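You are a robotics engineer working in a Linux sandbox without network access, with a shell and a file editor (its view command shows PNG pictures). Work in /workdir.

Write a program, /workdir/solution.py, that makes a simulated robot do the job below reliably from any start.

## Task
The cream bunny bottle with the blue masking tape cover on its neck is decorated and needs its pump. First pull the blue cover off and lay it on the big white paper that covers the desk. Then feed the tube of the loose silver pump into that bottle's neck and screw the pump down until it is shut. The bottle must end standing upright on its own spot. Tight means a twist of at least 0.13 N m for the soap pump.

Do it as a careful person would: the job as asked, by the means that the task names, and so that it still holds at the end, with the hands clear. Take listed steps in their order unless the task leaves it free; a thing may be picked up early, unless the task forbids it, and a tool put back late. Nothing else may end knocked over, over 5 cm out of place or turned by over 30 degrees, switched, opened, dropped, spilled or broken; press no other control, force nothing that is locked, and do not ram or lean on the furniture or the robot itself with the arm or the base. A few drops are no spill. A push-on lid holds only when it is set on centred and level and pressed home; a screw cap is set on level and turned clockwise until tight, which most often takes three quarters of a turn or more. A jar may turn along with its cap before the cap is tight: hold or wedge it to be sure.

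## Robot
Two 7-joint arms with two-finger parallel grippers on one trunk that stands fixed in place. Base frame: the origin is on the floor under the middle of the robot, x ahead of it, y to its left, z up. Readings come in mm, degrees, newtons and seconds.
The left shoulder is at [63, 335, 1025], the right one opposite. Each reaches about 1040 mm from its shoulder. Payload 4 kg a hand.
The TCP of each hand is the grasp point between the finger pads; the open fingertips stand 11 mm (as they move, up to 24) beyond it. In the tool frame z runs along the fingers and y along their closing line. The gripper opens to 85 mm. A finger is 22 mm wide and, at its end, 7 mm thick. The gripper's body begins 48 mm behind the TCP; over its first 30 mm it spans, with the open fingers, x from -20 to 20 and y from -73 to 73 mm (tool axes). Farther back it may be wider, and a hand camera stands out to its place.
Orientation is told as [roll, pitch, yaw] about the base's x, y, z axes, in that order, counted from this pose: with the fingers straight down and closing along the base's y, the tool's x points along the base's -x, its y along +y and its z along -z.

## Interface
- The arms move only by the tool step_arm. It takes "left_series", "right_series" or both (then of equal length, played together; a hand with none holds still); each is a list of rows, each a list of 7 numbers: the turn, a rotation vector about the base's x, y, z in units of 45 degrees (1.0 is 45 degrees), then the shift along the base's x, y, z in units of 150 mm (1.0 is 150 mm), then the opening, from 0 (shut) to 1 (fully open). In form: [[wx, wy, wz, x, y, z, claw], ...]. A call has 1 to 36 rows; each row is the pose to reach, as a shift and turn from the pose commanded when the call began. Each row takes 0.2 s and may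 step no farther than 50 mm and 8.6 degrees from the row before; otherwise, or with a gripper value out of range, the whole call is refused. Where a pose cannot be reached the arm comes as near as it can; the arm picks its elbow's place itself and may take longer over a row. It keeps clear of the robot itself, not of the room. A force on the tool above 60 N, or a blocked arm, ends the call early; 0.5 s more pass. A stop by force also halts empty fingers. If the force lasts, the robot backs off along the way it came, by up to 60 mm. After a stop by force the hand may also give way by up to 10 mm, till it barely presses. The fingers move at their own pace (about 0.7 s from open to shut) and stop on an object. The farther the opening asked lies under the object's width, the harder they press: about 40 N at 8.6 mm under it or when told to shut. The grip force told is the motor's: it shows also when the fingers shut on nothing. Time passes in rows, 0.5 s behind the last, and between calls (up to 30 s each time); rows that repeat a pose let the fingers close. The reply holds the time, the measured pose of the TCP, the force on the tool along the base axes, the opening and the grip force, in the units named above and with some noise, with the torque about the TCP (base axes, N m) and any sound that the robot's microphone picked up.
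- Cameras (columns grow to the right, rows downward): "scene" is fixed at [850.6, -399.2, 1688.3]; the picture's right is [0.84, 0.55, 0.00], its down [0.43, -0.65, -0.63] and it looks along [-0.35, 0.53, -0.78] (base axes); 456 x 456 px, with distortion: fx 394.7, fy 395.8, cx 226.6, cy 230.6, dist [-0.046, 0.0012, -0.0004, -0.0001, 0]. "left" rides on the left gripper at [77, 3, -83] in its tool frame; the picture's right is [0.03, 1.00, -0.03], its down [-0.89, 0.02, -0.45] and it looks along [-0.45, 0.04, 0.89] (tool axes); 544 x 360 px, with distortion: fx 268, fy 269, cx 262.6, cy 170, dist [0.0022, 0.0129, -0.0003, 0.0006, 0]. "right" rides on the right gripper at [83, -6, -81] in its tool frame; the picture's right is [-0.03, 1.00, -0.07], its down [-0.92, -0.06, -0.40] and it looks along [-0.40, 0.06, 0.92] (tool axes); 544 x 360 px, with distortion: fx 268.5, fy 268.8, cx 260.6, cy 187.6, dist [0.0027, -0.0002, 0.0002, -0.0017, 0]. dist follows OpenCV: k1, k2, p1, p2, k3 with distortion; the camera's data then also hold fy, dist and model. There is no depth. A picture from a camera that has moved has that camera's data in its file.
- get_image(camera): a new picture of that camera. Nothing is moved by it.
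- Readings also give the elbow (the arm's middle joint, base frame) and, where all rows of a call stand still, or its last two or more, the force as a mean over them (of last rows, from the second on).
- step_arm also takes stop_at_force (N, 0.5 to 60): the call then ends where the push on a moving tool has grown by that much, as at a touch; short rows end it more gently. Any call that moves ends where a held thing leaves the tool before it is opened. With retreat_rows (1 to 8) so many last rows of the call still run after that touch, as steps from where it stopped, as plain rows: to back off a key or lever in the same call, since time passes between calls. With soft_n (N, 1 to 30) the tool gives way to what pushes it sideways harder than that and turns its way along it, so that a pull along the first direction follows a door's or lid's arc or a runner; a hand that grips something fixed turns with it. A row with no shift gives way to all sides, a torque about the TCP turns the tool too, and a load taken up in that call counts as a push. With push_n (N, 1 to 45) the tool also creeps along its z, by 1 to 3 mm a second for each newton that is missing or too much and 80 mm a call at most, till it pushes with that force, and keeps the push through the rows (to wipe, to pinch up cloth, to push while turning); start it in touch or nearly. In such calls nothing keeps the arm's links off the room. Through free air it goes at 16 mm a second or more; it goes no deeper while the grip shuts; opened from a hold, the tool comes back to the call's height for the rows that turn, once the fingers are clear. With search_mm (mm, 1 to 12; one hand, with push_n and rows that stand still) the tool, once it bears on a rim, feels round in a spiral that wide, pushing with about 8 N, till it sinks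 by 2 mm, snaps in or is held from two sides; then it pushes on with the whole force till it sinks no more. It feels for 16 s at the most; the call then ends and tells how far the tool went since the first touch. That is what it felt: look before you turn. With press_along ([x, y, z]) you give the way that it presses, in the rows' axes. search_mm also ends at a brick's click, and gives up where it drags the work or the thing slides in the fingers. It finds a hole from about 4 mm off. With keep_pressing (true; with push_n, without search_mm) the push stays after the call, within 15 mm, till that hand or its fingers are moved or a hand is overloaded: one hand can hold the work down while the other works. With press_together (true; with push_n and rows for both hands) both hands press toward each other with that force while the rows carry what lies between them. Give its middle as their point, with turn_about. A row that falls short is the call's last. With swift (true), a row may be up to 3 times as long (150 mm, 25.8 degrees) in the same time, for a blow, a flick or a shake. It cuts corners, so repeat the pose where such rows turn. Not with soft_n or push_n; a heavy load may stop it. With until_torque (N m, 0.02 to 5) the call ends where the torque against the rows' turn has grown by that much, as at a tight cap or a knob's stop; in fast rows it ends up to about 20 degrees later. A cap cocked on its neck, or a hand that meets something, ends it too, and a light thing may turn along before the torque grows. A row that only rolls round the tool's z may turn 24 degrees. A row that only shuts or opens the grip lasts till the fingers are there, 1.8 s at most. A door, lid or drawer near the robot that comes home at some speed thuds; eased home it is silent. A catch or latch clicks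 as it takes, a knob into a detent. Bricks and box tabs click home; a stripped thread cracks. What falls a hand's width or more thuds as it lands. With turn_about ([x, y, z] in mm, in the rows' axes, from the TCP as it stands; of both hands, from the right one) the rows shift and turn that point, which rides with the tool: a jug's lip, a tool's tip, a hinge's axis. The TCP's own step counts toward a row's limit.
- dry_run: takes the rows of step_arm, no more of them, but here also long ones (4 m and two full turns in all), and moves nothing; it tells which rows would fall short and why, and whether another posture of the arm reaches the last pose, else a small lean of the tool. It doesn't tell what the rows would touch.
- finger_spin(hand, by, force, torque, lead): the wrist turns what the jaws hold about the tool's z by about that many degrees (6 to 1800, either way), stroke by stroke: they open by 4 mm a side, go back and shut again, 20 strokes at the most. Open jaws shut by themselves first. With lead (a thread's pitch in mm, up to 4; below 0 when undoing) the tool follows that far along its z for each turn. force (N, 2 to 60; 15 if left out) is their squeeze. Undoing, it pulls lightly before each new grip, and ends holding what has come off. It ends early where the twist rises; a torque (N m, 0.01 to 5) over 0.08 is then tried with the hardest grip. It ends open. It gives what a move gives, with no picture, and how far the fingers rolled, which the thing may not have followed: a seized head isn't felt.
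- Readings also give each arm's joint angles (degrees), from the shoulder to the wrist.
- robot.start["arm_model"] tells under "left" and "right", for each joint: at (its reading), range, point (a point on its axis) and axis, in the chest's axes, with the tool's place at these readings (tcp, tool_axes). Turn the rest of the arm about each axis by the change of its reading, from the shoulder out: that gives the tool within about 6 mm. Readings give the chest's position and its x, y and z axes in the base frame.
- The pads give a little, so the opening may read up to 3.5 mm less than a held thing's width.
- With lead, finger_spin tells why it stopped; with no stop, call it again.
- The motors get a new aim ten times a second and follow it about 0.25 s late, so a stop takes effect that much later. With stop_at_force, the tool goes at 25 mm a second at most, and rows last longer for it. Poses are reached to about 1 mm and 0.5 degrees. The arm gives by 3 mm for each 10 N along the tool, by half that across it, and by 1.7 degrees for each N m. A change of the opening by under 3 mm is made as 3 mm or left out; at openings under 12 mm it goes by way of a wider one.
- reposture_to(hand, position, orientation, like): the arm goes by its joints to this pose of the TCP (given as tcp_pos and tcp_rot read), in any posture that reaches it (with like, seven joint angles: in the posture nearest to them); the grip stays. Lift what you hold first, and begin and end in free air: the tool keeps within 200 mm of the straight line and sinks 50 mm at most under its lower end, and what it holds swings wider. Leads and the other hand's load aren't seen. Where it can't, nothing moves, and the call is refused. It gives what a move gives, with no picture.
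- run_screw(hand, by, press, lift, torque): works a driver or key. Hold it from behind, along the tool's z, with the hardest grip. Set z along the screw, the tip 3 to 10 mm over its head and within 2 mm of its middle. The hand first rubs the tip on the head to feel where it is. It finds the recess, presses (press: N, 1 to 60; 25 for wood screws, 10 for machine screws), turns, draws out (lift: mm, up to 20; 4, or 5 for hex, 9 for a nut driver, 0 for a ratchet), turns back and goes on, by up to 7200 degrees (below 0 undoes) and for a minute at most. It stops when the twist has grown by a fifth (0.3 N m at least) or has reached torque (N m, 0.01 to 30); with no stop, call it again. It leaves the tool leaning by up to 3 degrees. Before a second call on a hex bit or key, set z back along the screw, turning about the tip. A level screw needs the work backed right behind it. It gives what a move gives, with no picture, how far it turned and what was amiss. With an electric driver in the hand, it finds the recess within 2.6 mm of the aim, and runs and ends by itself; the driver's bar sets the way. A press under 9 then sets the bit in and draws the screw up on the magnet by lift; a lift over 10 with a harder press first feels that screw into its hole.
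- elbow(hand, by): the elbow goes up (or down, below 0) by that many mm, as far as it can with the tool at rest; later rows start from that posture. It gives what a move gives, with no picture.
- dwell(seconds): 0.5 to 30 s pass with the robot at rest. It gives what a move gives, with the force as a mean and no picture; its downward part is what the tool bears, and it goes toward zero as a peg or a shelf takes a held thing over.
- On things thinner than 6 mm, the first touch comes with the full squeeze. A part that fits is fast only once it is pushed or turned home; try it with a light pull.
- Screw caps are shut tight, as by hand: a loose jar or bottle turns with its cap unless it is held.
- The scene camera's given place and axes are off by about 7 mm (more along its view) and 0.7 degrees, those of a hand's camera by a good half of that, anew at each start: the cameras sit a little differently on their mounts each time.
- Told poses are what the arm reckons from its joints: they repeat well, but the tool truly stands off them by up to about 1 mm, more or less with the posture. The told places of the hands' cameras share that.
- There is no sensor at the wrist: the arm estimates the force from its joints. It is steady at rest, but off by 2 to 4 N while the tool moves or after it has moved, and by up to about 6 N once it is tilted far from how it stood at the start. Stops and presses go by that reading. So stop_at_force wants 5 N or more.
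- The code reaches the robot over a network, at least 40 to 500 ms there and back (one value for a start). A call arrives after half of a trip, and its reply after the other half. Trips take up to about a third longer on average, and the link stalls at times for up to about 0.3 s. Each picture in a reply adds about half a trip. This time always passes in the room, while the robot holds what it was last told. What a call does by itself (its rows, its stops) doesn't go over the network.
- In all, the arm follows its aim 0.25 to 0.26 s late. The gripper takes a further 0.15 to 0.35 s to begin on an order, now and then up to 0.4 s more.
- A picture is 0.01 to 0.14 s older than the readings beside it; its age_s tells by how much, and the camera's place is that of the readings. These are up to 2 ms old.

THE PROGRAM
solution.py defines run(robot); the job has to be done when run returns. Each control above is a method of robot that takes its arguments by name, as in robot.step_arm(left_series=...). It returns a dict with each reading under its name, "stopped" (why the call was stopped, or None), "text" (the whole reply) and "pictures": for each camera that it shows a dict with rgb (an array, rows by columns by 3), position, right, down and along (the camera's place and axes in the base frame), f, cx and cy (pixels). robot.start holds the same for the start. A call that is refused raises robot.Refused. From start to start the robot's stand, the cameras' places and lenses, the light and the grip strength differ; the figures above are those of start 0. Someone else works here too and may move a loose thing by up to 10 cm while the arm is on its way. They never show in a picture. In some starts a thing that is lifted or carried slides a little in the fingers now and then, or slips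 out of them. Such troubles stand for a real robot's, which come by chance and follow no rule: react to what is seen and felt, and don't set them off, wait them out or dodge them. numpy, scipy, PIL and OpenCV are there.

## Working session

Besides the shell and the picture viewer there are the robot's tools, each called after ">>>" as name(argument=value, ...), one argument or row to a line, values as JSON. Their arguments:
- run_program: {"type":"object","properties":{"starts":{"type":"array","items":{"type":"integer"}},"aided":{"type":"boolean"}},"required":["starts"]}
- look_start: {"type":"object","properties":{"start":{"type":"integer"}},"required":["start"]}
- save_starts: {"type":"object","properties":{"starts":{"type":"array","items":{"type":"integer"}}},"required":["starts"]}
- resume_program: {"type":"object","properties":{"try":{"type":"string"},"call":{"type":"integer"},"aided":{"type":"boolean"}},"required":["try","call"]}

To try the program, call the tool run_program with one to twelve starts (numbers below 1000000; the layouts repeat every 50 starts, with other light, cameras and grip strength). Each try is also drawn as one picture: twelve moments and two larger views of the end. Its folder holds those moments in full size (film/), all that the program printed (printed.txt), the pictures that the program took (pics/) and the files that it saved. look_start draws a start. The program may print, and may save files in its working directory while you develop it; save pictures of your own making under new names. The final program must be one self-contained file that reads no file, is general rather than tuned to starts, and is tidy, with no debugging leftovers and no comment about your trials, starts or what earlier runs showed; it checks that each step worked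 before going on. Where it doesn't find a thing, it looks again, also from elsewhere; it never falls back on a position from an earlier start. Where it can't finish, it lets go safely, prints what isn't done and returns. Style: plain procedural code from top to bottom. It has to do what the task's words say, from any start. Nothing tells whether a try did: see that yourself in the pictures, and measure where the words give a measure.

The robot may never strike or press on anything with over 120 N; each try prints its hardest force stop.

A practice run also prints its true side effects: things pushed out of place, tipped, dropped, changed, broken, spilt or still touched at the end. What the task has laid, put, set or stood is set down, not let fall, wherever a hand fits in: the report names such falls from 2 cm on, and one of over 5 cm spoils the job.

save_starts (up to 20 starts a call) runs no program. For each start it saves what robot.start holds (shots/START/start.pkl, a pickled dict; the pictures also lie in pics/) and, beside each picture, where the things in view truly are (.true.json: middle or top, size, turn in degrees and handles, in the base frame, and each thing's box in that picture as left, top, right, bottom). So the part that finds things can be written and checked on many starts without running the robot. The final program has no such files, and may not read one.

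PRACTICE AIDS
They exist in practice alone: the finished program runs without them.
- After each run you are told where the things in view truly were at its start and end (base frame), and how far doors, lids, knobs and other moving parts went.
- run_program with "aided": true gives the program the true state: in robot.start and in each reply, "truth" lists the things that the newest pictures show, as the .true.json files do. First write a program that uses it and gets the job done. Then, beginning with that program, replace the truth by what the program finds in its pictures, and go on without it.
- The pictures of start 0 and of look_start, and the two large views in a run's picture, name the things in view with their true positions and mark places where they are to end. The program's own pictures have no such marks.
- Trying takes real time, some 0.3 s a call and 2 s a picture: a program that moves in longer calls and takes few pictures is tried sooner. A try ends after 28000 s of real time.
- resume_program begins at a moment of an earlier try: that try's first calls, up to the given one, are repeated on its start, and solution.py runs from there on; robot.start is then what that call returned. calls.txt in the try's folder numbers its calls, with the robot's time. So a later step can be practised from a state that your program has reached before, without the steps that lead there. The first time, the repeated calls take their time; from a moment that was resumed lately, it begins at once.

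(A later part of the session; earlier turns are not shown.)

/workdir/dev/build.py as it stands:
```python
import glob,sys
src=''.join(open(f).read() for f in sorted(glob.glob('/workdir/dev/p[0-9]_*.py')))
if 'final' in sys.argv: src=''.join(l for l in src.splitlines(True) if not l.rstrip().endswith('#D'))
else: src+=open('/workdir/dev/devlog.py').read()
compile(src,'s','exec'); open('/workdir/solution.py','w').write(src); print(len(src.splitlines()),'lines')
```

>>> run_program(
  starts=[92,59,94,99],
  aided=true,
)

```text
start 92: the program ran to its end; ended at 216 s after 121 calls; force stops 0; side effects: none; picture: runs/030_start92/film.png
truly, at the start (base frame, mm): soap dispenser bottle middle [755.0, 76.0, 866.0], turned -89.0 degrees; wood stain jar lid middle [584.0, 86.0, 908.0], turned 173.0 degrees; wood stain jar middle [584.0, 86.0, 850.0], turned 173.0 degrees; soap pump plunger middle [588.0, -129.0, 803.0], slid to -0.0 (shut 0.0, open 12.0); soap pump middle [684.0, -128.0, 803.0], turned -89.0 degrees; masking tape cover middle [755.0, 76.0, 937.0], turned -89.0 degrees; flat paintbrush middle [718.0, 213.0, 792.0], turned -39.0 degrees
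truly, at the end (base frame, mm): soap dispenser bottle middle [755.0, 75.0, 866.0], turned -89.0 degrees; wood stain jar lid middle [584.0, 86.0, 908.0], turned 173.0 degrees; wood stain jar middle [584.0, 86.0, 850.0], turned 173.0 degrees; soap pump plunger middle [588.0, -129.0, 803.0], slid to -0.0 (shut 0.0, open 12.0)
truly, parts that move: soap pump plunger slides from 0 (shut) to 12 (open) mm: -0 at the start, -0 to -0 on the way, -0 at the end
Stopped, as cover test only. Not done: feeding the pump into the neck; screwing the pump shut; leaving the bottle upright on its spot; the last check of the cover.

start 59: the program ran to its end; ended at 247 s after 139 calls; force stops 0; side effects: none; picture: runs/030_start59/film.png
truly, at the start (base frame, mm): soap dispenser bottle middle [812.0, 201.0, 765.0], turned -83.0 degrees; glitter jar lid middle [577.0, 156.0, 805.0], turned -38.0 degrees; glitter jar middle [577.0, 156.0, 752.0], turned -38.0 degrees; masking tape cover middle [812.0, 201.0, 828.0], turned -83.0 degrees; flat paintbrush middle [721.0, 310.0, 699.0], turned -23.0 degrees; soap pump plunger middle [681.0, 9.0, 709.0], slid to -0.0 (shut 0.0, open 11.0); soap pump middle [765.0, 20.0, 709.0], turned -82.0 degrees
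truly, at the end (base frame, mm): soap dispenser bottle middle [813.0, 200.0, 765.0], turned -83.0 degrees; glitter jar lid middle [577.0, 156.0, 805.0], turned -38.0 degrees; glitter jar middle [577.0, 156.0, 752.0], turned -38.0 degrees; soap pump plunger middle [681.0, 9.0, 709.0], slid to -0.0 (shut 0.0, open 11.0); soap pump middle [765.0, 20.0, 709.0], turned -82.0 degrees
truly, parts that move: soap pump plunger slides from 0 (shut) to 11 (open) mm: -0 at the start, -0 to -0 on the way, -0 at the end
Stopped, as cover test only. Not done: feeding the pump into the neck; screwing the pump shut; leaving the bottle upright on its spot; the last check of the cover.

start 94: the program ran to its end; ended at 242 s after 133 calls; force stops 0; side effects: none; picture: runs/030_start94/film.png
truly, at the start (base frame, mm): soap dispenser bottle middle [845.0, 51.0, 773.0], turned -90.0 degrees; soap pump plunger middle [695.0, -125.0, 718.0], slid to -0.0 (shut 0.0, open 11.0); soap pump middle [779.0, -123.0, 718.0], turned -88.0 degrees; frog money bank middle [644.0, 95.0, 757.0], turned -104.0 degrees
truly, at the end (base frame, mm): soap dispenser bottle middle [844.0, 50.0, 773.0], turned -90.0 degrees; frog money bank middle [644.0, 95.0, 757.0], turned -104.0 degrees; soap pump plunger middle [695.0, -125.0, 718.0], slid to -0.0 (shut 0.0, open 11.0); soap pump middle [779.0, -123.0, 718.0], turned -88.0 degrees
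truly, parts that move: soap pump plunger slides from 0 (shut) to 11 (open) mm: -0 at the start, -0 to -0 on the way, -0 at the end
Stopped, as cover test only. Not done: feeding the pump into the neck; screwing the pump shut; leaving the bottle upright on its spot; the last check of the cover.

start 99: the program ran to its end; ended at 275 s after 121 calls; force stops 0; side effects: none; picture: runs/030_start99/film.png
truly, at the start (base frame, mm): soap dispenser bottle middle [769.0, 45.0, 771.0], turned -93.0 degrees; frog money bank middle [612.0, 216.0, 752.0], turned 151.0 degrees; masking tape cover middle [769.0, 45.0, 836.0], turned -93.0 degrees; soap pump plunger middle [606.0, -127.0, 715.0], slid to -0.0 (shut 0.0, open 11.0); soap pump middle [692.0, -132.0, 715.0], turned -92.0 degrees; flat paintbrush middle [772.0, 241.0, 705.0], turned -33.0 degrees; funnel middle [768.0, -324.0, 759.0], turned 27.0 degrees
truly, at the end (base frame, mm): soap dispenser bottle middle [768.0, 42.0, 771.0], turned -94.0 degrees; frog money bank middle [612.0, 216.0, 752.0], turned 151.0 degrees; soap pump plunger middle [606.0, -127.0, 715.0], slid to -0.0 (shut 0.0, open 11.0); soap pump middle [692.0, -132.0, 715.0], turned -92.0 degrees
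truly, parts that move: soap pump plunger slides from 0 (shut) to 11 (open) mm: -0 at the start, -0 to -0 on the way, -0 at the end
Stopped, as cover test only. Not done: feeding the pump into the neck; screwing the pump shut; leaving the bottle upright on its spot; the last check of the cover.
```

```bash
cd /workdir; for r in 92 59 94 99; do echo == $r $(grep -c "^pull" runs/030_start$r/log.txt); grep "^pull" runs/030_start$r/log.txt | awk 'NR<4 || NR%4==0' | cut -c1-120; grep "^pull" runs/030_start$r/log.txt | tail -1; done
```

```text
== 92 32
pull 152.6 lead 5.15 hand 2.1 F -2.1 3.1 grip 15.1 cover 1.85 0 bottle 1.02 0
pull 153.6 lead 5.15 hand 4.6 F -3.6 4.6 grip 15.2 cover 3.85 0 bottle 3.02 0
pull 154.6 lead 5.15 hand 6.7 F -4.6 6.0 grip 16.2 cover 5.85 0 bottle 4.02 0
pull 155.6 lead 5.15 hand 8.1 F -6.1 7.3 grip 15.9 cover 7.85 1 bottle 5.02 1
pull 158.7 lead 5.15 hand 11.0 F -7.2 6.9 grip 15.9 cover 10.85 1 bottle 6.02 1
pull 161.9 lead 5.15 hand 13.8 F -6.6 7.3 grip 15.6 cover 12.85 1 bottle 6.02 1
pull 165.0 lead 5.15 hand 16.0 F -7.0 7.5 grip 16.1 cover 15.85 1 bottle 6.02 1
pull 168.2 lead 5.15 hand 18.3 F -6.7 6.4 grip 15.5 cover 17.85 1 bottle 6.02 1
pull 171.3 lead 5.15 hand 21.2 F -6.6 7.6 grip 15.9 cover 20.85 1 bottle 6.02 1
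pull 174.4 lead 5.15 hand 23.5 F -6.7 6.9 grip 16.0 cover 22.85 1 bottle 6.02 1
pull 179.8 lead 5.15 hand 36.7 F 3.2 -2.4 grip 15.6 cover 35.85 1 bottle -0.98 0
pull 179.8 lead 5.15 hand 36.7 F 3.2 -2.4 grip 15.6 cover 35.85 1 bottle -0.98 0
== 59 50
pull 163.1 lead 5.15 hand 1.5 F -6.7 0.9 grip 13.6 cover 1.65 1 bottle 1.9 1
pull 164.0 lead 5.15 hand 1.6 F -3.9 2.0 grip 13.9 cover 1.65 1 bottle 1.9 1
pull 164.9 lead 5.15 hand 3.0 F -5.3 0.2 grip 13.5 cover 2.65 1 bottle 1.9 1
pull 165.8 lead 5.15 hand 3.2 F -5.3 0.5 grip 13.6 cover 2.65 1 bottle 1.9 1
pull 169.4 lead 5.15 hand 4.5 F -5.3 0.1 grip 13.6 cover 4.65 1 bottle 1.9 1
pull 173.0 lead 5.15 hand 5.7 F -5.3 0.2 grip 13.8 cover 5.65 1 bottle 1.9 1
pull 176.8 lead 5.15 hand 7.0 F -5.3 0.1 grip 14.3 cover 6.65 1 bottle 1.9 1
pull 180.4 lead 5.15 hand 8.5 F -5.6 0.1 grip 13.5 cover 8.65 1 bottle 1.9 1
pull 184.1 lead 5.3 hand 9.9 F -5.6 0.5 grip 14.1 cover 9.65 1 bottle 1.9 1
pull 187.7 lead 5.3 hand 11.0 F -5.6 0.4 grip 13.7 cover 10.65 1 bottle 1.9 1
pull 191.3 lead 5.3 hand 12.9 F -5.3 0.6 grip 13.7 cover 12.65 1 bottle 1.9 1
pull 194.9 lead 5.45 hand 13.9 F -6.0 0.9 grip 13.5 cover 13.65 1 bottle 1.9 1
pull 198.5 lead 5.45 hand 15.1 F -5.7 0.8 grip 14.1 cover 14.65 1 bottle 1.9 1
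pull 202.2 lead 5.6 hand 16.2 F -5.9 0.9 grip 14.1 cover 15.65 1 bottle 1.9 1
pull 206.3 lead 5.6 hand 28.1 F -0.1 0.3 grip 13.9 cover 27.65 1 bottle 0.9 1
pull 209.4 lead 5.6 hand 39.2 F 0.4 0.6 grip 14.2 cover 38.65 1 bottle 0.9 1
== 94 36
pull 173.6 lead 5.15 hand 2.3 F -2.6 6.1 grip 13.8 cover 2.44 0 bottle 2.8 0
pull 174.6 lead 5.15 hand 4.8 F -4.1 6.9 grip 13.2 cover 4.44 0 bottle 3.8 0
pull 175.7 lead 5.15 hand 6.1 F -4.9 7.0 grip 13.6 cover 6.44 0 bottle 4.8 0
pull 176.5 lead 5.15 hand 7.2 F -5.6 7.7 grip 12.9 cover 7.44 0 bottle 4.8 0
pull 179.8 lead 5.15 hand 8.5 F -5.4 7.5 grip 13.2 cover 8.44 0 bottle 4.8 0
pull 183.1 lead 5.15 hand 10.4 F -5.3 7.4 grip 12.9 cover 10.44 0 bottle 4.8 0
pull 186.4 lead 5.15 hand 12.4 F -6.4 8.4 grip 12.8 cover 12.44 0 bottle 4.8 0
pull 189.7 lead 5.15 hand 14.2 F -6.3 8.4 grip 13.2 cover 14.44 0 bottle 4.8 0
pull 193.1 lead 5.15 hand 16.0 F -6.3 8.5 grip 13.3 cover 16.44 0 bottle 4.8 0
pull 196.4 lead 5.15 hand 17.8 F -6.3 8.3 grip 13.1 cover 17.44 0 bottle 4.8 0
pull 199.7 lead 5.15 hand 19.9 F -6.6 8.2 grip 12.9 cover 20.44 0 bottle 4.8 0
pull 204.8 lead 5.3 hand 41.4 F 2.2 -0.6 grip 13.3 cover 41.44 0 bottle -0.2 0
pull 204.8 lead 5.3 hand 41.4 F 2.2 -0.6 grip 13.3 cover 41.44 0 bottle -0.2 0
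== 99 21
pull 205.8 lead 5.15 hand 2.4 F -6.7 0.0 grip 13.1 cover 2.05 0 bottle 1.42 0
pull 207.1 lead 5.15 hand 5.0 F -6.4 1.0 grip 12.9 cover 4.05 0 bottle 3.42 0
pull 208.4 lead 5.15 hand 7.5 F -8.0 2.6 grip 13.0 cover 7.05 0 bottle 5.42 0
pull 209.8 lead 5.15 hand 9.6 F -8.3 3.1 grip 12.5 cover 8.05 1 bottle 5.42 1
pull 214.8 lead 5.15 hand 15.1 F -11.1 3.6 grip 11.3 cover 12.05 1 bottle 5.42 1
pull 219.3 lead 5.15 hand 19.6 F -12.0 3.9 grip 12.0 cover 16.05 1 bottle 6.42 0
pull 223.9 lead 5.15 hand 23.3 F -10.9 5.5 grip 10.9 cover 20.05 1 bottle 6.42 0
pull 229.1 lead 5.15 hand 35.4 F -2.2 -3.0 grip 10.9 cover 32.05 1 bottle 0.42 0
pull 230.9 lead 5.15 hand 40.4 F -0.7 -3.1 grip 10.9 cover 37.05 1 bottle 0.42 0
```

```bash
cd /workdir && python3 dev/build.py final && cp solution.py dev/final_031.py && grep -n -E "#D|dev_|log\(|open\(|pickle|truth" solution.py; awk 'length>120{print FILENAME": "FNR}' solution.py; python3 -m pyflakes solution.py 2>&1 | head; cat dev/p3*.py dev/p4*.py
```

```text
1332 lines
214:    logs = np.log(cv2.GaussianBlur(view["rgb"].astype(np.float32), (0, 0), blur) + 20)
python3.13: No module named pyflakes
# ---------------------------------------------------------------- the desk and what stands on it

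def from_above(view, image, corner, cell, shape):
    """The image laid onto a level grid (rows along x, columns along y); NaN where unseen."""
    steps = np.column_stack([[0, cell, 0], [cell, 0, 0], corner - view["eye"]])
    return cv2.warpPerspective(image, view["lens"] @ view["axes"].T @ steps, shape[::-1],
                               flags=cv2.INTER_LINEAR | cv2.WARP_INVERSE_MAP, borderValue=[np.nan] * 4)


def tones(view, blur=0.8):
    """Log brightness, redness and greenness of a view; NaN behind the fingers."""
    logs = np.log(cv2.GaussianBlur(view["rgb"].astype(np.float32), (0, 0), blur) + 20)
    image = logs @ np.float32([[1 / 3, 1, -1], [1 / 3, 0, 2], [1 / 3, -1, -1]])
    image[view["visible"] == 0] = np.nan
    return image


def find_desk_height(views, cover):
    """The height at which the grain of the desk lines up best in all views."""
    images = [tones(v)[..., 0].copy() for v in views]
    heights = cover[2] - np.arange(115.0, 175.0)
    scores = []
    for z in heights:
        total, own = 0, 0
        for view, image in zip(views, images):
            flat = from_above(view, image, np.array([cover[0] - 330, cover[1] - 450, z]), 2, (170, 380))
            slope = np.nan_to_num(np.dstack([cv2.Sobel(flat, -1, 1, 0), cv2.Sobel(flat, -1, 0, 1)]))
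            slope /= np.sqrt((slope ** 2).sum(2, keepdims=True) + 0.01)
            total, own = total + slope, own + (slope ** 2).sum()
        scores.append((total ** 2).sum() - own)
    k = int(np.clip(np.argmax(scores), 1, len(scores) - 2))
    before, peak, after = scores[k - 1:k + 2]
    return heights[k] - np.clip((after - before) / (4 * peak - 2 * before - 2 * after), -1, 1)


def middle(stack):
    """The median along the first axis, leaving out NaN."""
    known = np.isfinite(stack).sum(0, keepdims=True)
    return np.take_along_axis(np.sort(stack, 0), known // 2, 0)[0]


def match_exposures(views, corner, cell, shape):
    """The views' tones, shifted to agree on wood and on paper, and their common plan."""
    images = [tones(v, 1.2) for v in views]
    flats = np.array([from_above(v, image, corner, cell, shape) for v, image in zip(views, images)])
    for _ in range(2):
        plan = middle(flats)
        divide = np.nanpercentile(plan[..., 0], [10, 90]).mean()
        for flat, image in zip(flats, images):
            wood = (plan[..., 0] < divide) & (flat[..., 0] < divide)
            paper = (plan[..., 0] > divide) & (flat[..., 0] > divide)
            if min(wood.sum(), paper.sum()) > 50:
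                dark, light = np.median(flat[wood, 0]), np.median(flat[paper, 0])
                low, high = np.median((plan - flat)[wood], 0), np.median((plan - flat)[paper], 0)
                for each in (flat, image):
                    each += low + (high - low) * np.clip((each[..., :1] - dark) / (light - dark), 0, 1)
    return images, middle(flats)


def paper_depths(lightness, offsets):
    """How far inside the sheet's edges each cell lies; offsets count from a point on the sheet."""
    def edge(outward, strip):
        strip = strip & (outward > 0)
        gains = np.cumsum(np.bincount(outward[strip].astype(int), lightness[strip]))
        return np.argmax(gains) - outward

    sheets = []
    for angle in range(-25, 26):
        ahead, aside = offsets @ level(angle), offsets @ level(angle + 90)
        band = (ahead > 0) & (ahead < 250)
        sheets.append(np.minimum.reduce([edge(-ahead, np.abs(aside) < 280), edge(aside, band), edge(-aside, band)]))
    return max(sheets, key=lambda depths: lightness[depths > 0].sum())


def map_desk(views, foot):
    """A plan of the desk round the bottle's foot: heights of things, and the bare paper."""
    corner, cell, shape = foot - [460, 600, 0], 4, (190, 290)
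    places = corner + cell * np.dstack([*np.indices(shape), np.zeros(shape)])
    images, plan = match_exposures(views, corner, cell, shape)
    divide = np.nanpercentile(plan[..., 0], [10, 90]).mean()
    lightness = np.nan_to_num(np.sign(plan[..., 0] - divide) - 0.5)
    depths = paper_depths(lightness, places - foot)

    bare = plan.copy()
    for ground, tolerance in ((depths > 6, 0.35), (depths < -6, 0.45)):
        usual = np.nanmedian(plan[ground], 0)
        odd = ground & (np.linalg.norm((plan - usual) * [1, 0.6, 1.5], axis=2) > tolerance)
        patches, _ = ndimage.label(odd)
        floor = np.isin(patches, patches[:8])
        bare[odd & ~floor] = usual
    layers = []
    for view, image in zip(views, images):
        steps = np.column_stack([[0, cell, 0], [cell, 0, 0], corner - view["eye"]])
        expected = cv2.warpPerspective(bare, view["lens"] @ view["axes"].T @ steps, image.shape[1::-1],
                                       borderValue=[np.nan] * 4)
        surprise = np.nan_to_num(np.linalg.norm(image - expected, axis=2), nan=0.1).clip(0, 0.5)
        layers.append(np.dstack([image, surprise + 0 * image[..., 0]]))

    # A point is filled where the views agree on it better than they agree with the bare desk.
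    heights, dark_heights, standing = np.zeros((3, *shape), np.float32)
    for height in range(10, 275, 8):
        stack = np.array([from_above(v, layer, corner + height * UP, cell, shape) for v, layer in zip(views, layers)])
        count, tone = np.isfinite(stack[..., 0]).sum(0), middle(stack[..., :3])
        scatter = np.nansum(np.linalg.norm(stack[..., :3] - tone, axis=3).clip(0, 0.5), 0)
        evidence = np.nansum(stack[..., 3], 0) / np.maximum(count, 6) - scatter / np.maximum(count - 1, 1)
        filled = ndimage.gaussian_filter(evidence, 1) > 0.11
        heights[filled] = height
        dark_heights[filled & (tone[..., 0] < divide)] = height
        standing += filled & (height < 30)
    # Pale points are easily taken for the paper; they count only over a broad foot.
    broad = ndimage.binary_dilation(ndimage.binary_opening(standing, iterations=4), iterations=3)
    heights = np.where(broad | (heights < 45), heights, dark_heights)
    # Flat tops come out with a cone on them, which no view can see behind.
    flattened = cv2.morphologyEx(heights, cv2.MORPH_OPEN, cv2.getStructuringElement(cv2.MORPH_ELLIPSE, (13, 13)))
    heights = np.where((flattened > 80) & (heights < flattened + 50), flattened, heights)

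    shade = np.nan_to_num(plan)
    marks = np.linalg.norm(cv2.GaussianBlur(shade, (0, 0), 1) - cv2.GaussianBlur(shade, (0, 0), 2.5), axis=2) > 0.02
    room = cell * ndimage.distance_transform_edt(~((marks & (depths > 30)) | (heights > 0)))
    return {"corner": corner, "cell": cell, "places": places, "heights": heights,
            "plan": plan,  #D
            "room": np.minimum(room, depths), "paper": depths}


# ---------------------------------------------------------------- fitting shapes to edges

# Rods (from, to, radius). The pump counts from the middle of its collar, with its
# spout along x and its head up z; the bottle counts from the middle of its mouth.
COLLAR = [((0, 0, -7.5), (0, 0, 7.5), 15.4)]
HEAD = [((0, 0, 7.5), (0, 0, 14), 6.3), ((0, 0, 14), (0, 0, 30), 3.5),
        ((0, 0, 30), (0, 0, 37), 10), ((0, 0, 37), (0, 0, 42), 10.8)]
SPOUT = [((10, 0, 37), (48, 0, 37), 2.8)]
TUBE = [((0, 0, -22), (0, 0, -7.5), 4.8), ((0, 0, -121), (0, 0, -22), 2.25)]
PUMP = COLLAR + HEAD + SPOUT + TUBE
NECK = [((0, 0, -16), (0, 0, 0), 12.5), ((0, 0, -0.1), (0, 0, 0), 9.5)]


def edge_field(view):
    """Edge strength (0 to 1) times the cosine and sine of twice the edge's normal angle."""
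    if "edges" not in view:
        image = tones(view, 0.7) * np.float32([1, 0.6, 0.4])
        gx, gy = cv2.Sobel(image, -1, 1, 0), cv2.Sobel(image, -1, 0, 1)
        field = np.dstack([(gx * gx - gy * gy).sum(2), (2 * gx * gy).sum(2)])
        view["edges"] = np.nan_to_num(field / ((gx * gx + gy * gy).sum(2, keepdims=True) + 0.06))
    return view["edges"]


def outline(rods, eye):
    """Points and tangents of the sides and rims of rods that an eye can see."""
    points, tangents = [], []
    for start, end, radius in rods:
        axis, length = unit(end - start), np.linalg.norm(end - start)
        side = np.cross(axis, eye - start)
        front, sine = unit(np.cross(side, axis)), min(1.0, radius / np.linalg.norm(side))
        for sign in (-1, 1):
            line = np.linspace(start, end, int(length / 1.5) + 2)[1:-1]
            points.append(line + radius * (sine * front + sign * np.sqrt(1 - sine ** 2) * unit(side)))
            tangents.append(np.tile(axis, (len(line), 1)))
        if radius > 6:
            spokes = level(np.linspace(0, 360, int(4 * radius), endpoint=False)) @ [front, unit(side), axis]
            points += [start + radius * spokes, end + radius * spokes]
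            tangents += [np.cross(axis, spokes)] * 2
    points, tangents = np.vstack(points), np.vstack(tangents)
    sight = points[:, None] + unit(eye - points)[:, None] * np.geomspace(1, 130, 30)[:, None]
    clear = np.ones(len(points), bool)
    for start, end, radius in rods:
        along = (sight - start) @ unit(end - start)
        within = ((sight - start) ** 2).sum(2) - along ** 2 < (radius - 0.15) ** 2
        clear &= ~(within & (along > 0) & (along < np.linalg.norm(end - start))).any(1)
    return points[clear], tangents[clear]


def edge_support(views, rods, size, place, axes, changes=np.zeros((1, 6)), blur=0.3):
    """How well the pictures show the outline, for each small change (shift, turn) of its pose."""
    rods = [(np.multiply(a, size), np.multiply(b, size), radius * size) for a, b, radius in rods]
    total, count = np.zeros(len(changes)), 0
    for view in views:
        points, tangents = (each @ axes.T for each in outline(rods, (view["eye"] - place) @ axes))
        pixels = project(view, place + points)
        shown = ndimage.map_coordinates(view["visible"], pixels.T[::-1], order=0) > 0
        if shown.any():
            du, dv = unit(project(view, place + points + tangents) - pixels)[shown].T
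            moved = place + changes[:, None, :3] + points[shown] @ turn(-changes[:, 3:])
            softness = max(0.6, blur * view["lens"][0, 0] / np.linalg.norm(place - view["eye"]))
            found = cv2.remap(cv2.GaussianBlur(edge_field(view), (0, 0), softness),
                              project(view, moved).astype(np.float32), None, cv2.INTER_LINEAR)
            total += found[..., 0] @ (dv * dv - du * du) - found[..., 1] @ (2 * du * dv)
        count += max(shown.sum(), 0.5 * len(shown), 1)
    return total / count


def fit_shape(views, rods, size, place, axes, shifts=(), turns=()):
    """The pose, within about the given shifts and turns, that the pictures support best."""
    freedoms = np.array([[*s, 0, 0, 0] for s in shifts] + [[0, 0, 0, *t] for t in turns], float)
    random = np.random.default_rng(0)
    state, spread = np.zeros(len(freedoms)), np.eye(len(freedoms))
    for blur in np.geomspace(2.0, 0.3, 10):
        steps = random.multivariate_normal(0 * state, spread, 500)
        merit = edge_support(views, rods, size, place, axes, steps @ freedoms, blur)
        best = steps[np.argsort(merit - 0.003 * ((state + steps) ** 2).sum(1))[-30:]]
        step, spread = best[-10:].mean(0), 0.2 * spread + np.atleast_2d(np.cov(best.T))
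        state, place, axes = state + step, place + (step @ freedoms)[:3], turn((step @ freedoms)[3:]) @ axes
    return place, axes, edge_support(views, rods, size, place, axes)[0]


def lying_axes(azimuth, side, slope=0.02):
    """Axes of the pump lying with its tube toward azimuth and its spout to the left (1) or right (-1)."""
    z = unit(slope * UP - level(azimuth))
    y = unit(np.cross(z, level(azimuth + 90 * side) - 0.2 * UP))
    return np.column_stack([np.cross(y, z), y, z])


def fit_lying_pump(views, size, place, axes, slack):
    """The lying pump's pose, and how sure it is that all its parts are there."""
    place, axes, _ = fit_shape(views, PUMP, size, place, axes, slack * np.eye(3)[:2], [slack * UP])
    parts = [edge_support(views, part, size, place, axes)[0] for part in (COLLAR, HEAD, SPOUT, TUBE)]
    return place, axes, float(np.prod(np.maximum(parts, 0.02)) ** 0.25)


def find_lying_pump(views, size, centre, span):
    """Search the desk within span of centre for the pump's outline, in every direction."""
    cell, count = 2.0, int(span)
    corner = centre + [-span, -span, 15.3 * size]
    field, seen = 0, 0
    for view in views:
        flat = from_above(view, tones(view), corner, cell, (count, count)) * np.float32([1, 0.6, 0.4])
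        gx, gy = cv2.Sobel(flat, -1, 0, 1), cv2.Sobel(flat, -1, 1, 0)
        edges = ((gx + 1j * gy) ** 2).sum(2) * (1 / ((gx * gx + gy * gy).sum(2) + 0.15))
        field, seen = field + np.nan_to_num(edges), seen + np.isfinite(edges)
    padded = (count + 80, count + 80)
    spectrum = np.fft.fft2(field / np.maximum(seen, 0.4 * len(views)), padded)
    best, poses = np.zeros((count, count)), np.zeros((count, count, 2))
    for azimuth, side in itertools.product(range(0, 360, 5), (-1, 1)):
        axes, match = lying_axes(azimuth, side), 1
        for part in (COLLAR + HEAD, SPOUT, TUBE):
            rods = [(np.multiply(a, size), np.multiply(b, size), radius * size) for a, b, radius in part]
            points, tangents = (each @ axes.T for each in outline(rods, 500 * UP @ axes))
            stencil = np.zeros(padded, complex)
            np.add.at(stencil, tuple(np.rint(-points.T[:2] / cell).astype(int)), -(tangents @ [1, -1j, 0]) ** 2)
            response = np.fft.ifft2(spectrum * np.fft.fft2(stencil)).real[:count, :count]
            match = match * np.maximum(response / len(points), 0.02)
        poses[match > best] = azimuth, side
        best = np.maximum(best, match)
    peaks = np.argwhere(best == ndimage.maximum_filter(best, 9))
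    peaks = peaks[np.argsort(-best[tuple(peaks.T)])[:4]]
    # The pump rests on its collar and either on the end of its tube or on its head.
    fits = [fit_lying_pump(views, size, corner + [i * cell, j * cell, 0], lying_axes(*poses[i, j], slope), 2.5)
            for (i, j), slope in itertools.product(peaks, (0.02, -0.14))]
    return max(fits, key=lambda fit: fit[2])
```

>>> run_program(
  starts=[102,103,104,105,106,107,108,109,111,112,113,114],
)

```text
start 102: the program ran to its end; ended at 535 s after 277 calls; force stops 0; side effects: none; picture: runs/031_start102/film.png
truly, at the start (base frame, mm): soap dispenser bottle middle [742.0, 181.0, 798.0], turned -84.0 degrees; soap pump plunger middle [603.0, -19.0, 740.0], slid to -0.0 (shut 0.0, open 11.0); soap pump middle [691.0, -10.0, 740.0], turned -84.0 degrees; masking tape cover middle [742.0, 181.0, 864.0], turned -84.0 degrees; flat paintbrush middle [702.0, 389.0, 729.0], turned -57.0 degrees; wooden stir stick middle [803.0, -218.0, 727.0], turned -10.0 degrees; glitter jar lid middle [915.0, -60.0, 840.0], turned 19.0 degrees; scalloped paper plate middle [653.0, 664.0, 770.0], turned -60.0 degrees
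truly, at the end (base frame, mm): soap dispenser bottle middle [741.0, 181.0, 798.0], turned -86.0 degrees; soap pump plunger middle [749.0, 179.0, 899.0], slid to -0.0 (shut 0.0, open 11.0); soap pump middle [741.0, 181.0, 811.0], turned 79.0 degrees
truly, parts that move: soap pump plunger slides from 0 (shut) to 11 (open) mm: -0 at the start, -0 to -0 on the way, -0 at the end
Trying again, as the cover did not come off in the fingers
The pump is shut after 362 degrees, with 0.54 N m.
Done.

start 103: the program ran to its end; ended at 446 s after 221 calls; force stops 0; side effects: none; picture: runs/031_start103/film.png
truly, at the start (base frame, mm): soap dispenser bottle middle [789.0, 38.0, 816.0], turned -90.0 degrees; soap pump plunger middle [629.0, -151.0, 757.0], slid to -0.0 (shut 0.0, open 12.0); soap pump middle [718.0, -152.0, 757.0], turned -90.0 degrees
truly, at the end (base frame, mm): soap dispenser bottle middle [790.0, 38.0, 816.0], turned -89.0 degrees; soap pump plunger middle [798.0, 36.0, 919.0], slid to -0.0 (shut 0.0, open 12.0); soap pump middle [790.0, 38.0, 830.0], turned 80.0 degrees
truly, parts that move: soap pump plunger slides from 0 (shut) to 12 (open) mm: -0 at the start, -0 to -0 on the way, -0 at the end; ink pad lid turns from 0 (shut) to 180 (open) degrees: 180 at the start, 180 to 180 on the way, 180 at the end
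The pump is shut after 360 degrees, with 0.45 N m.
Done.

start 104: the program ran to its end; ended at 498 s after 253 calls; force stops 0; side effects: none; picture: runs/031_start104/film.png
truly, at the start (base frame, mm): soap dispenser bottle middle [829.0, 73.0, 802.0], turned -91.0 degrees; glitter jar lid middle [693.0, 143.0, 842.0], turned -2.0 degrees; glitter jar middle [693.0, 143.0, 787.0], turned -2.0 degrees; soap pump plunger middle [667.0, -112.0, 743.0], slid to -0.0 (shut 0.0, open 12.0); soap pump middle [756.0, -114.0, 743.0], turned -91.0 degrees; masking tape cover middle [829.0, 73.0, 868.0], turned -91.0 degrees; kitchen roll middle [797.0, -292.0, 840.0], turned 38.0 degrees
truly, at the end (base frame, mm): soap dispenser bottle middle [828.0, 74.0, 802.0], turned -92.0 degrees; glitter jar lid middle [693.0, 143.0, 842.0], turned -2.0 degrees; soap pump plunger middle [836.0, 70.0, 904.0], slid to -0.0 (shut 0.0, open 12.0); glitter jar middle [693.0, 143.0, 787.0], turned -2.0 degrees; soap pump middle [828.0, 74.0, 815.0], turned 61.0 degrees; kitchen roll middle [797.0, -292.0, 840.0], turned 38.0 degrees
truly, parts that move: soap pump plunger slides from 0 (shut) to 12 (open) mm: -0 at the start, -0 to -0 on the way, -0 at the end; ink pad lid turns from 0 (shut) to 180 (open) degrees: 180 at the start, 180 to 180 on the way, 180 at the end
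The pump is shut after 362 degrees, with 0.59 N m.
Done.

start 105: the program ran to its end; ended at 489 s after 234 calls; force stops 0; side effects: none; picture: runs/031_start105/film.png
truly, at the start (base frame, mm): soap dispenser bottle middle [759.0, 123.0, 810.0], turned -83.0 degrees; glitter jar lid middle [595.0, 124.0, 843.0], turned 94.0 degrees; glitter jar middle [595.0, 124.0, 792.0], turned 94.0 degrees; masking tape cover middle [759.0, 123.0, 876.0], turned -83.0 degrees; soap pump plunger middle [625.0, -80.0, 752.0], slid to -0.0 (shut 0.0, open 12.0); flat paintbrush middle [620.0, 274.0, 741.0], turned -21.0 degrees; soap pump middle [712.0, -69.0, 752.0], turned -82.0 degrees
truly, at the end (base frame, mm): soap dispenser bottle middle [760.0, 121.0, 810.0], turned -83.0 degrees; glitter jar lid middle [595.0, 124.0, 843.0], turned 94.0 degrees; soap pump plunger middle [769.0, 122.0, 911.0], slid to -0.0 (shut 0.0, open 12.0); soap pump middle [760.0, 121.0, 823.0], turned 93.0 degrees; glitter jar middle [595.0, 124.0, 792.0], turned 94.0 degrees; flat paintbrush middle [620.0, 274.0, 741.0], turned -21.0 degrees
truly, parts that move: soap pump plunger slides from 0 (shut) to 12 (open) mm: -0 at the start, -0 to -0 on the way, -0 at the end
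The pump is shut after 359 degrees, with 0.42 N m.
Done.

start 106: the program ran to its end; ended at 567 s after 252 calls; force stops 0; side effects: none; picture: runs/031_start106/film.png
truly, at the start (base frame, mm): soap dispenser bottle middle [802.0, 103.0, 800.0], turned -87.0 degrees; funnel middle [611.0, 81.0, 783.0], turned 28.0 degrees; soap pump plunger middle [654.0, -89.0, 742.0], slid to -0.0 (shut 0.0, open 11.0); soap pump middle [742.0, -85.0, 743.0], turned -87.0 degrees; masking tape cover middle [802.0, 103.0, 866.0], turned -87.0 degrees; flat paintbrush middle [780.0, 273.0, 732.0], turned -55.0 degrees
truly, at the end (base frame, mm): soap dispenser bottle middle [799.0, 101.0, 800.0], turned -88.0 degrees; soap pump plunger middle [807.0, 100.0, 901.0], slid to -0.0 (shut 0.0, open 11.0); soap pump middle [799.0, 101.0, 814.0], turned 81.0 degrees; funnel middle [611.0, 81.0, 783.0], turned 28.0 degrees
truly, parts that move: soap pump plunger slides from 0 (shut) to 11 (open) mm: -0 at the start, -0 to -0 on the way, -0 at the end; ink pad lid turns from 0 (shut) to 180 (open) degrees: 180 at the start, 180 to 180 on the way, 180 at the end
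The pump is shut after 361 degrees, with 0.62 N m.
Done.

start 107: the program ran to its end; ended at 478 s after 241 calls; force stops 0; side effects: none; picture: runs/031_start107/film.png
truly, at the start (base frame, mm): soap dispenser bottle middle [790.0, 139.0, 808.0], turned -88.0 degrees; soap pump plunger middle [637.0, -55.0, 749.0], slid to -0.0 (shut 0.0, open 12.0); soap pump middle [726.0, -53.0, 749.0], turned -88.0 degrees
truly, at the end (base frame, mm): soap dispenser bottle middle [789.0, 139.0, 808.0], turned -91.0 degrees; soap pump plunger middle [798.0, 137.0, 911.0], slid to -0.0 (shut 0.0, open 12.0); soap pump middle [789.0, 139.0, 822.0], turned 77.0 degrees
truly, parts that move: soap pump plunger slides from 0 (shut) to 12 (open) mm: -0 at the start, -0 to -0 on the way, -0 at the end; ink pad lid turns from 0 (shut) to 180 (open) degrees: 180 at the start, 180 to 180 on the way, 180 at the end
The pump is shut after 362 degrees, with 0.68 N m.
Done.

start 108: the program ran to its end; ended at 460 s after 226 calls; force stops 0; side effects: none; picture: runs/031_start108/film.png
truly, at the start (base frame, mm): soap dispenser bottle middle [756.0, 40.0, 862.0], turned -91.0 degrees; soap pump plunger middle [582.0, -153.0, 800.0], slid to -0.0 (shut 0.0, open 12.0); dark wax jar lid middle [590.0, 25.0, 868.0], turned 124.0 degrees; soap pump middle [676.0, -156.0, 801.0], turned -91.0 degrees; dark wax jar middle [590.0, 25.0, 829.0], turned 124.0 degrees
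truly, at the end (base frame, mm): soap dispenser bottle middle [755.0, 41.0, 862.0], turned -93.0 degrees; soap pump plunger middle [764.0, 41.0, 971.0], slid to -0.0 (shut 0.0, open 12.0); dark wax jar lid middle [590.0, 25.0, 868.0], turned 124.0 degrees; soap pump middle [755.0, 41.0, 877.0], turned 88.0 degrees; dark wax jar middle [590.0, 25.0, 829.0], turned 124.0 degrees
truly, parts that move: soap pump plunger slides from 0 (shut) to 12 (open) mm: -0 at the start, -0 to -0 on the way, -0 at the end; ink pad lid turns from 0 (shut) to 180 (open) degrees: 180 at the start, 180 to 180 on the way, 180 at the end
The pump is shut after 363 degrees, with 0.41 N m.
Done.

start 109: the program ran to its end; ended at 557 s after 291 calls; force stops 0; side effects: brush tipped; brush was pushed out of place; picture: runs/031_start109/film.png
truly, at the start (base frame, mm): soap dispenser bottle middle [812.0, 201.0, 765.0], turned -83.0 degrees; glitter jar lid middle [569.0, 155.0, 805.0], turned -38.0 degrees; glitter jar middle [569.0, 155.0, 752.0], turned -38.0 degrees; flat paintbrush middle [721.0, 310.0, 699.0], turned -23.0 degrees; masking tape cover middle [812.0, 201.0, 828.0], turned -83.0 degrees; soap pump plunger middle [681.0, 9.0, 709.0], slid to -0.0 (shut 0.0, open 11.0); scalloped paper plate middle [722.0, 668.0, 740.0], turned -59.0 degrees
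truly, at the end (base frame, mm): soap dispenser bottle middle [816.0, 205.0, 765.0], turned -83.0 degrees; glitter jar lid middle [569.0, 155.0, 805.0], turned -38.0 degrees; soap pump plunger middle [824.0, 204.0, 862.0], slid to -0.0 (shut 0.0, open 11.0); glitter jar middle [569.0, 155.0, 752.0], turned -38.0 degrees; soap pump middle [816.0, 205.0, 778.0], turned 82.0 degrees
truly, parts that move: soap pump plunger slides from 0 (shut) to 11 (open) mm: -0 at the start, -0 to -0 on the way, -0 at the end; ink pad lid turns from 0 (shut) to 180 (open) degrees: 180 at the start, 180 to 180 on the way, 180 at the end
The pump is shut after 356 degrees, with 0.41 N m.
Done.

start 111: the program ran to its end; ended at 528 s after 235 calls; force stops 0; side effects: none; picture: runs/031_start111/film.png
truly, at the start (base frame, mm): soap dispenser bottle middle [779.0, 63.0, 817.0], turned -88.0 degrees; soap pump plunger middle [628.0, -132.0, 759.0], slid to -0.0 (shut 0.0, open 12.0); soap pump middle [717.0, -128.0, 759.0], turned -87.0 degrees; glitter jar lid middle [599.0, 43.0, 859.0], turned -9.0 degrees; glitter jar middle [599.0, 43.0, 804.0], turned -9.0 degrees; wooden gift tag middle [666.0, -532.0, 746.0], turned 24.0 degrees
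truly, at the end (base frame, mm): soap dispenser bottle middle [776.0, 61.0, 817.0], turned -90.0 degrees; glitter jar lid middle [599.0, 43.0, 859.0], turned -9.0 degrees; soap pump plunger middle [785.0, 61.0, 919.0], slid to -0.0 (shut 0.0, open 12.0); soap pump middle [776.0, 61.0, 831.0], turned 89.0 degrees; glitter jar middle [599.0, 43.0, 804.0], turned -9.0 degrees
truly, parts that move: soap pump plunger slides from 0 (shut) to 12 (open) mm: -0 at the start, -0 to -0 on the way, -0 at the end
The pump is shut after 361 degrees, with 0.99 N m.
Done.

start 112: the program ran to its end; ended at 526 s after 233 calls; force stops 0; side effects: none; picture: runs/031_start112/film.png
truly, at the start (base frame, mm): soap dispenser bottle middle [782.0, 25.0, 787.0], turned -94.0 degrees; funnel middle [498.0, -358.0, 773.0], turned -60.0 degrees; soap pump plunger middle [617.0, -146.0, 730.0], slid to -0.0 (shut 0.0, open 11.0); soap pump middle [703.0, -150.0, 731.0], turned -92.0 degrees
truly, at the end (base frame, mm): soap dispenser bottle middle [780.0, 23.0, 787.0], turned -95.0 degrees; soap pump plunger middle [788.0, 22.0, 885.0], slid to -0.0 (shut 0.0, open 11.0); soap pump middle [780.0, 23.0, 800.0], turned 80.0 degrees; funnel middle [498.0, -358.0, 773.0], turned -60.0 degrees
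truly, parts that move: soap pump plunger slides from 0 (shut) to 11 (open) mm: -0 at the start, -0 to -0 on the way, -0 at the end
The pump is shut after 363 degrees, with 1.70 N m.
Done.

start 113: the program ran to its end; ended at 566 s after 290 calls; force stops 0; side effects: none; picture: runs/031_start113/film.png
truly, at the start (base frame, mm): soap dispenser bottle middle [767.0, 54.0, 884.0], turned -94.0 degrees; masking tape cover middle [767.0, 54.0, 956.0], turned -94.0 degrees; soap pump plunger middle [581.0, -136.0, 820.0], slid to -0.0 (shut 0.0, open 13.0)
truly, at the end (base frame, mm): soap dispenser bottle middle [750.0, 52.0, 884.0], turned -98.0 degrees; soap pump plunger middle [753.0, 43.0, 994.0], slid to -0.0 (shut 0.0, open 13.0); soap pump middle [750.0, 52.0, 898.0], turned 20.0 degrees
truly, parts that move: soap pump plunger slides from 0 (shut) to 13 (open) mm: -0 at the start, -0 to -0 on the way, -0 at the end
Trying again, as the spout stays in the hand's way
Trying again, as the pump is not to be seen on the neck
Stopped, as the pump is not to be seen on the neck. Not done: screwing the pump shut; leaving the bottle upright on its spot; the last check of the cover.

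start 114: the program ran to its end; ended at 517 s after 287 calls; force stops 0; side effects: none; picture: runs/031_start114/film.png
truly, at the start (base frame, mm): soap dispenser bottle middle [797.0, 47.0, 781.0], turned -89.0 degrees; kitchen roll middle [608.0, 65.0, 818.0], turned -89.0 degrees; funnel middle [533.0, -346.0, 766.0], turned 19.0 degrees; soap pump plunger middle [649.0, -133.0, 725.0], slid to -0.0 (shut 0.0, open 11.0); soap pump middle [734.0, -128.0, 725.0], turned -86.0 degrees
truly, at the end (base frame, mm): soap dispenser bottle middle [797.0, 46.0, 781.0], turned -90.0 degrees; kitchen roll middle [608.0, 65.0, 818.0], turned -89.0 degrees; soap pump plunger middle [805.0, 46.0, 879.0], slid to -0.0 (shut 0.0, open 11.0); soap pump middle [797.0, 46.0, 794.0], turned 86.0 degrees; funnel middle [533.0, -346.0, 766.0], turned 19.0 degrees
truly, parts that move: soap pump plunger slides from 0 (shut) to 11 (open) mm: -0 at the start, -0 to -0 on the way, -0 at the end
The pump is shut after 364 degrees, with 1.11 N m.
Done.
```

```bash
cd /workdir; ls runs/031_start109 runs/031_start109/film; ls runs/031_start109/pics | grep png | tr '\n' ' '; ls runs/031_start113/pics | grep png | tr '\n' ' '; cat dev/tile.py; head -5 runs/031_start109/calls.txt
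```

```text
runs/031_start109:
calls.txt
film
film.png
pics
printed.txt
solution.py

runs/031_start109/film:
00_0s.png
01_28s.png
02_46s.png
03_67s.png
04_127s.png
05_163s.png
06_203s.png
07_255s.png
08_318s.png
09_382s.png
10_471s.png
11_557s.png
000_left.png 000_right.png 000_scene.png 004_left.png 005_right.png 015_left.png 016_right.png 017_scene.png 019_left.png 021_right.png 024_left.png 028_right.png 032_left.png 038_right.png 042_left.png 046_right.png 048_left.png 052_right.png 055_left.png 057_right.png 061_right.png 063_right.png 066_right.png 068_right.png 074_right.png 151_right.png 163_right.png 165_right.png 167_right.png 177_right.png 179_right.png 181_right.png 191_right.png 194_right.png 197_right.png 199_right.png 222_right.png 232_right.png 242_right.png 252_right.png 262_right.png 272_right.png 292_right.png 310_right.png 317_right.png 325_right.png 000_left.png 000_right.png 000_scene.png 003_left.png 004_right.png 011_left.png 012_right.png 013_scene.png 015_left.png 017_right.png 021_left.png 025_right.png 031_left.png 036_right.png 040_left.png 044_right.png 048_left.png 052_right.png 055_left.png 057_right.png 061_right.png 063_right.png 066_right.png 068_right.png 074_right.png 103_right.png 115_right.png 117_right.png 119_right.png 126_right.png 128_right.png 131_right.png 141_right.png 143_right.png 146_right.png 149_right.png 163_right.png 173_right.png 193_right.png 203_right.png 214_right.png 224_right.png 235_right.png 253_right.png 255_right.png 265_right.png 274_right.png 284_right.png 297_right.png 306_right.png 316_right.png import sys,cv2,numpy as np,os
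def tile(fs,cols,scale,out='/workdir/dev/t.png',labels=None):
    ims=[]
    for i,f in enumerate(fs):
        im=cv2.imread(f) if isinstance(f,str) else f
        im=cv2.resize(im,None,fx=scale,fy=scale,interpolation=cv2.INTER_CUBIC if scale>1 else cv2.INTER_AREA)
        lab=labels[i] if labels else ('/'.join(f.split('/')[-3::2]) if isinstance(f,str) else '')
        cv2.putText(im,lab,(3,14),0,0.45,(0,255,255),1); ims.append(im)
    H=max(i.shape[0] for i in ims);W=max(i.shape[1] for i in ims)
    rows=(len(ims)+cols-1)//cols
    o=np.zeros((rows*H,cols*W,3),np.uint8)
    for k,i in enumerate(ims): o[k//cols*H:k//cols*H+i.shape[0],k%cols*W:k%cols*W+i.shape[1]]=i
    cv2.imwrite(out,o)
if __name__=='__main__': tile(sys.argv[3:],int(sys.argv[1]),float(sys.argv[2]))
1 3.3 s step_arm
2 5.4 s step_arm
3 5.6 s get_image
4 5.8 s get_image
5 9.4 s reposture_to
```

View /workdir/runs/031_start109/film.png

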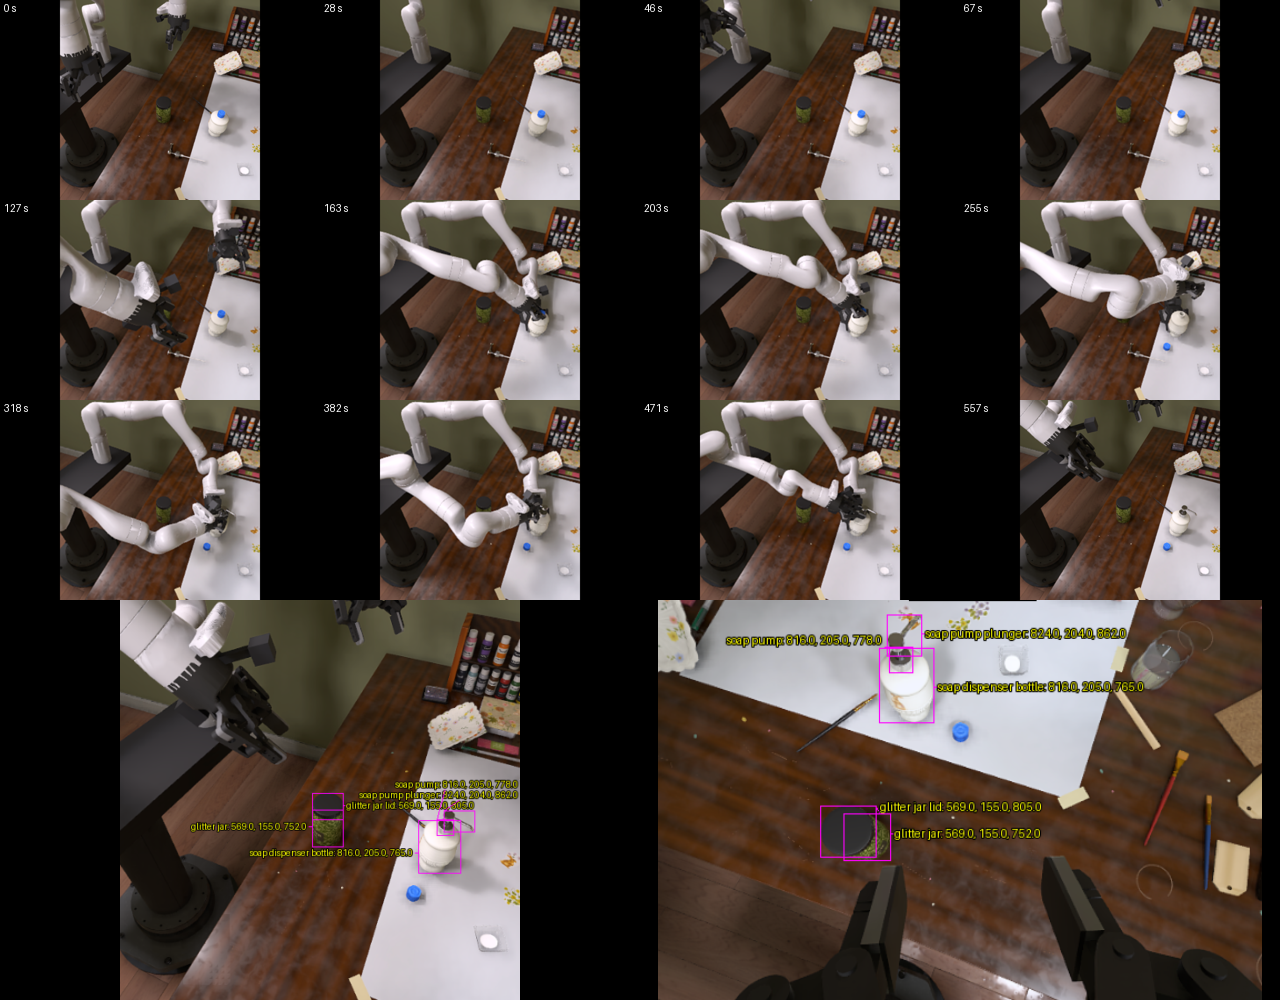

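```bash
cd /workdir && P=runs/031_start109/pics; python3 dev/tile.py 2 1.2 $P/021_right.png $P/055_left.png $P/063_right.png $P/068_right.png $P/317_right.png $P/325_right.png
```

```text
(no output)
```

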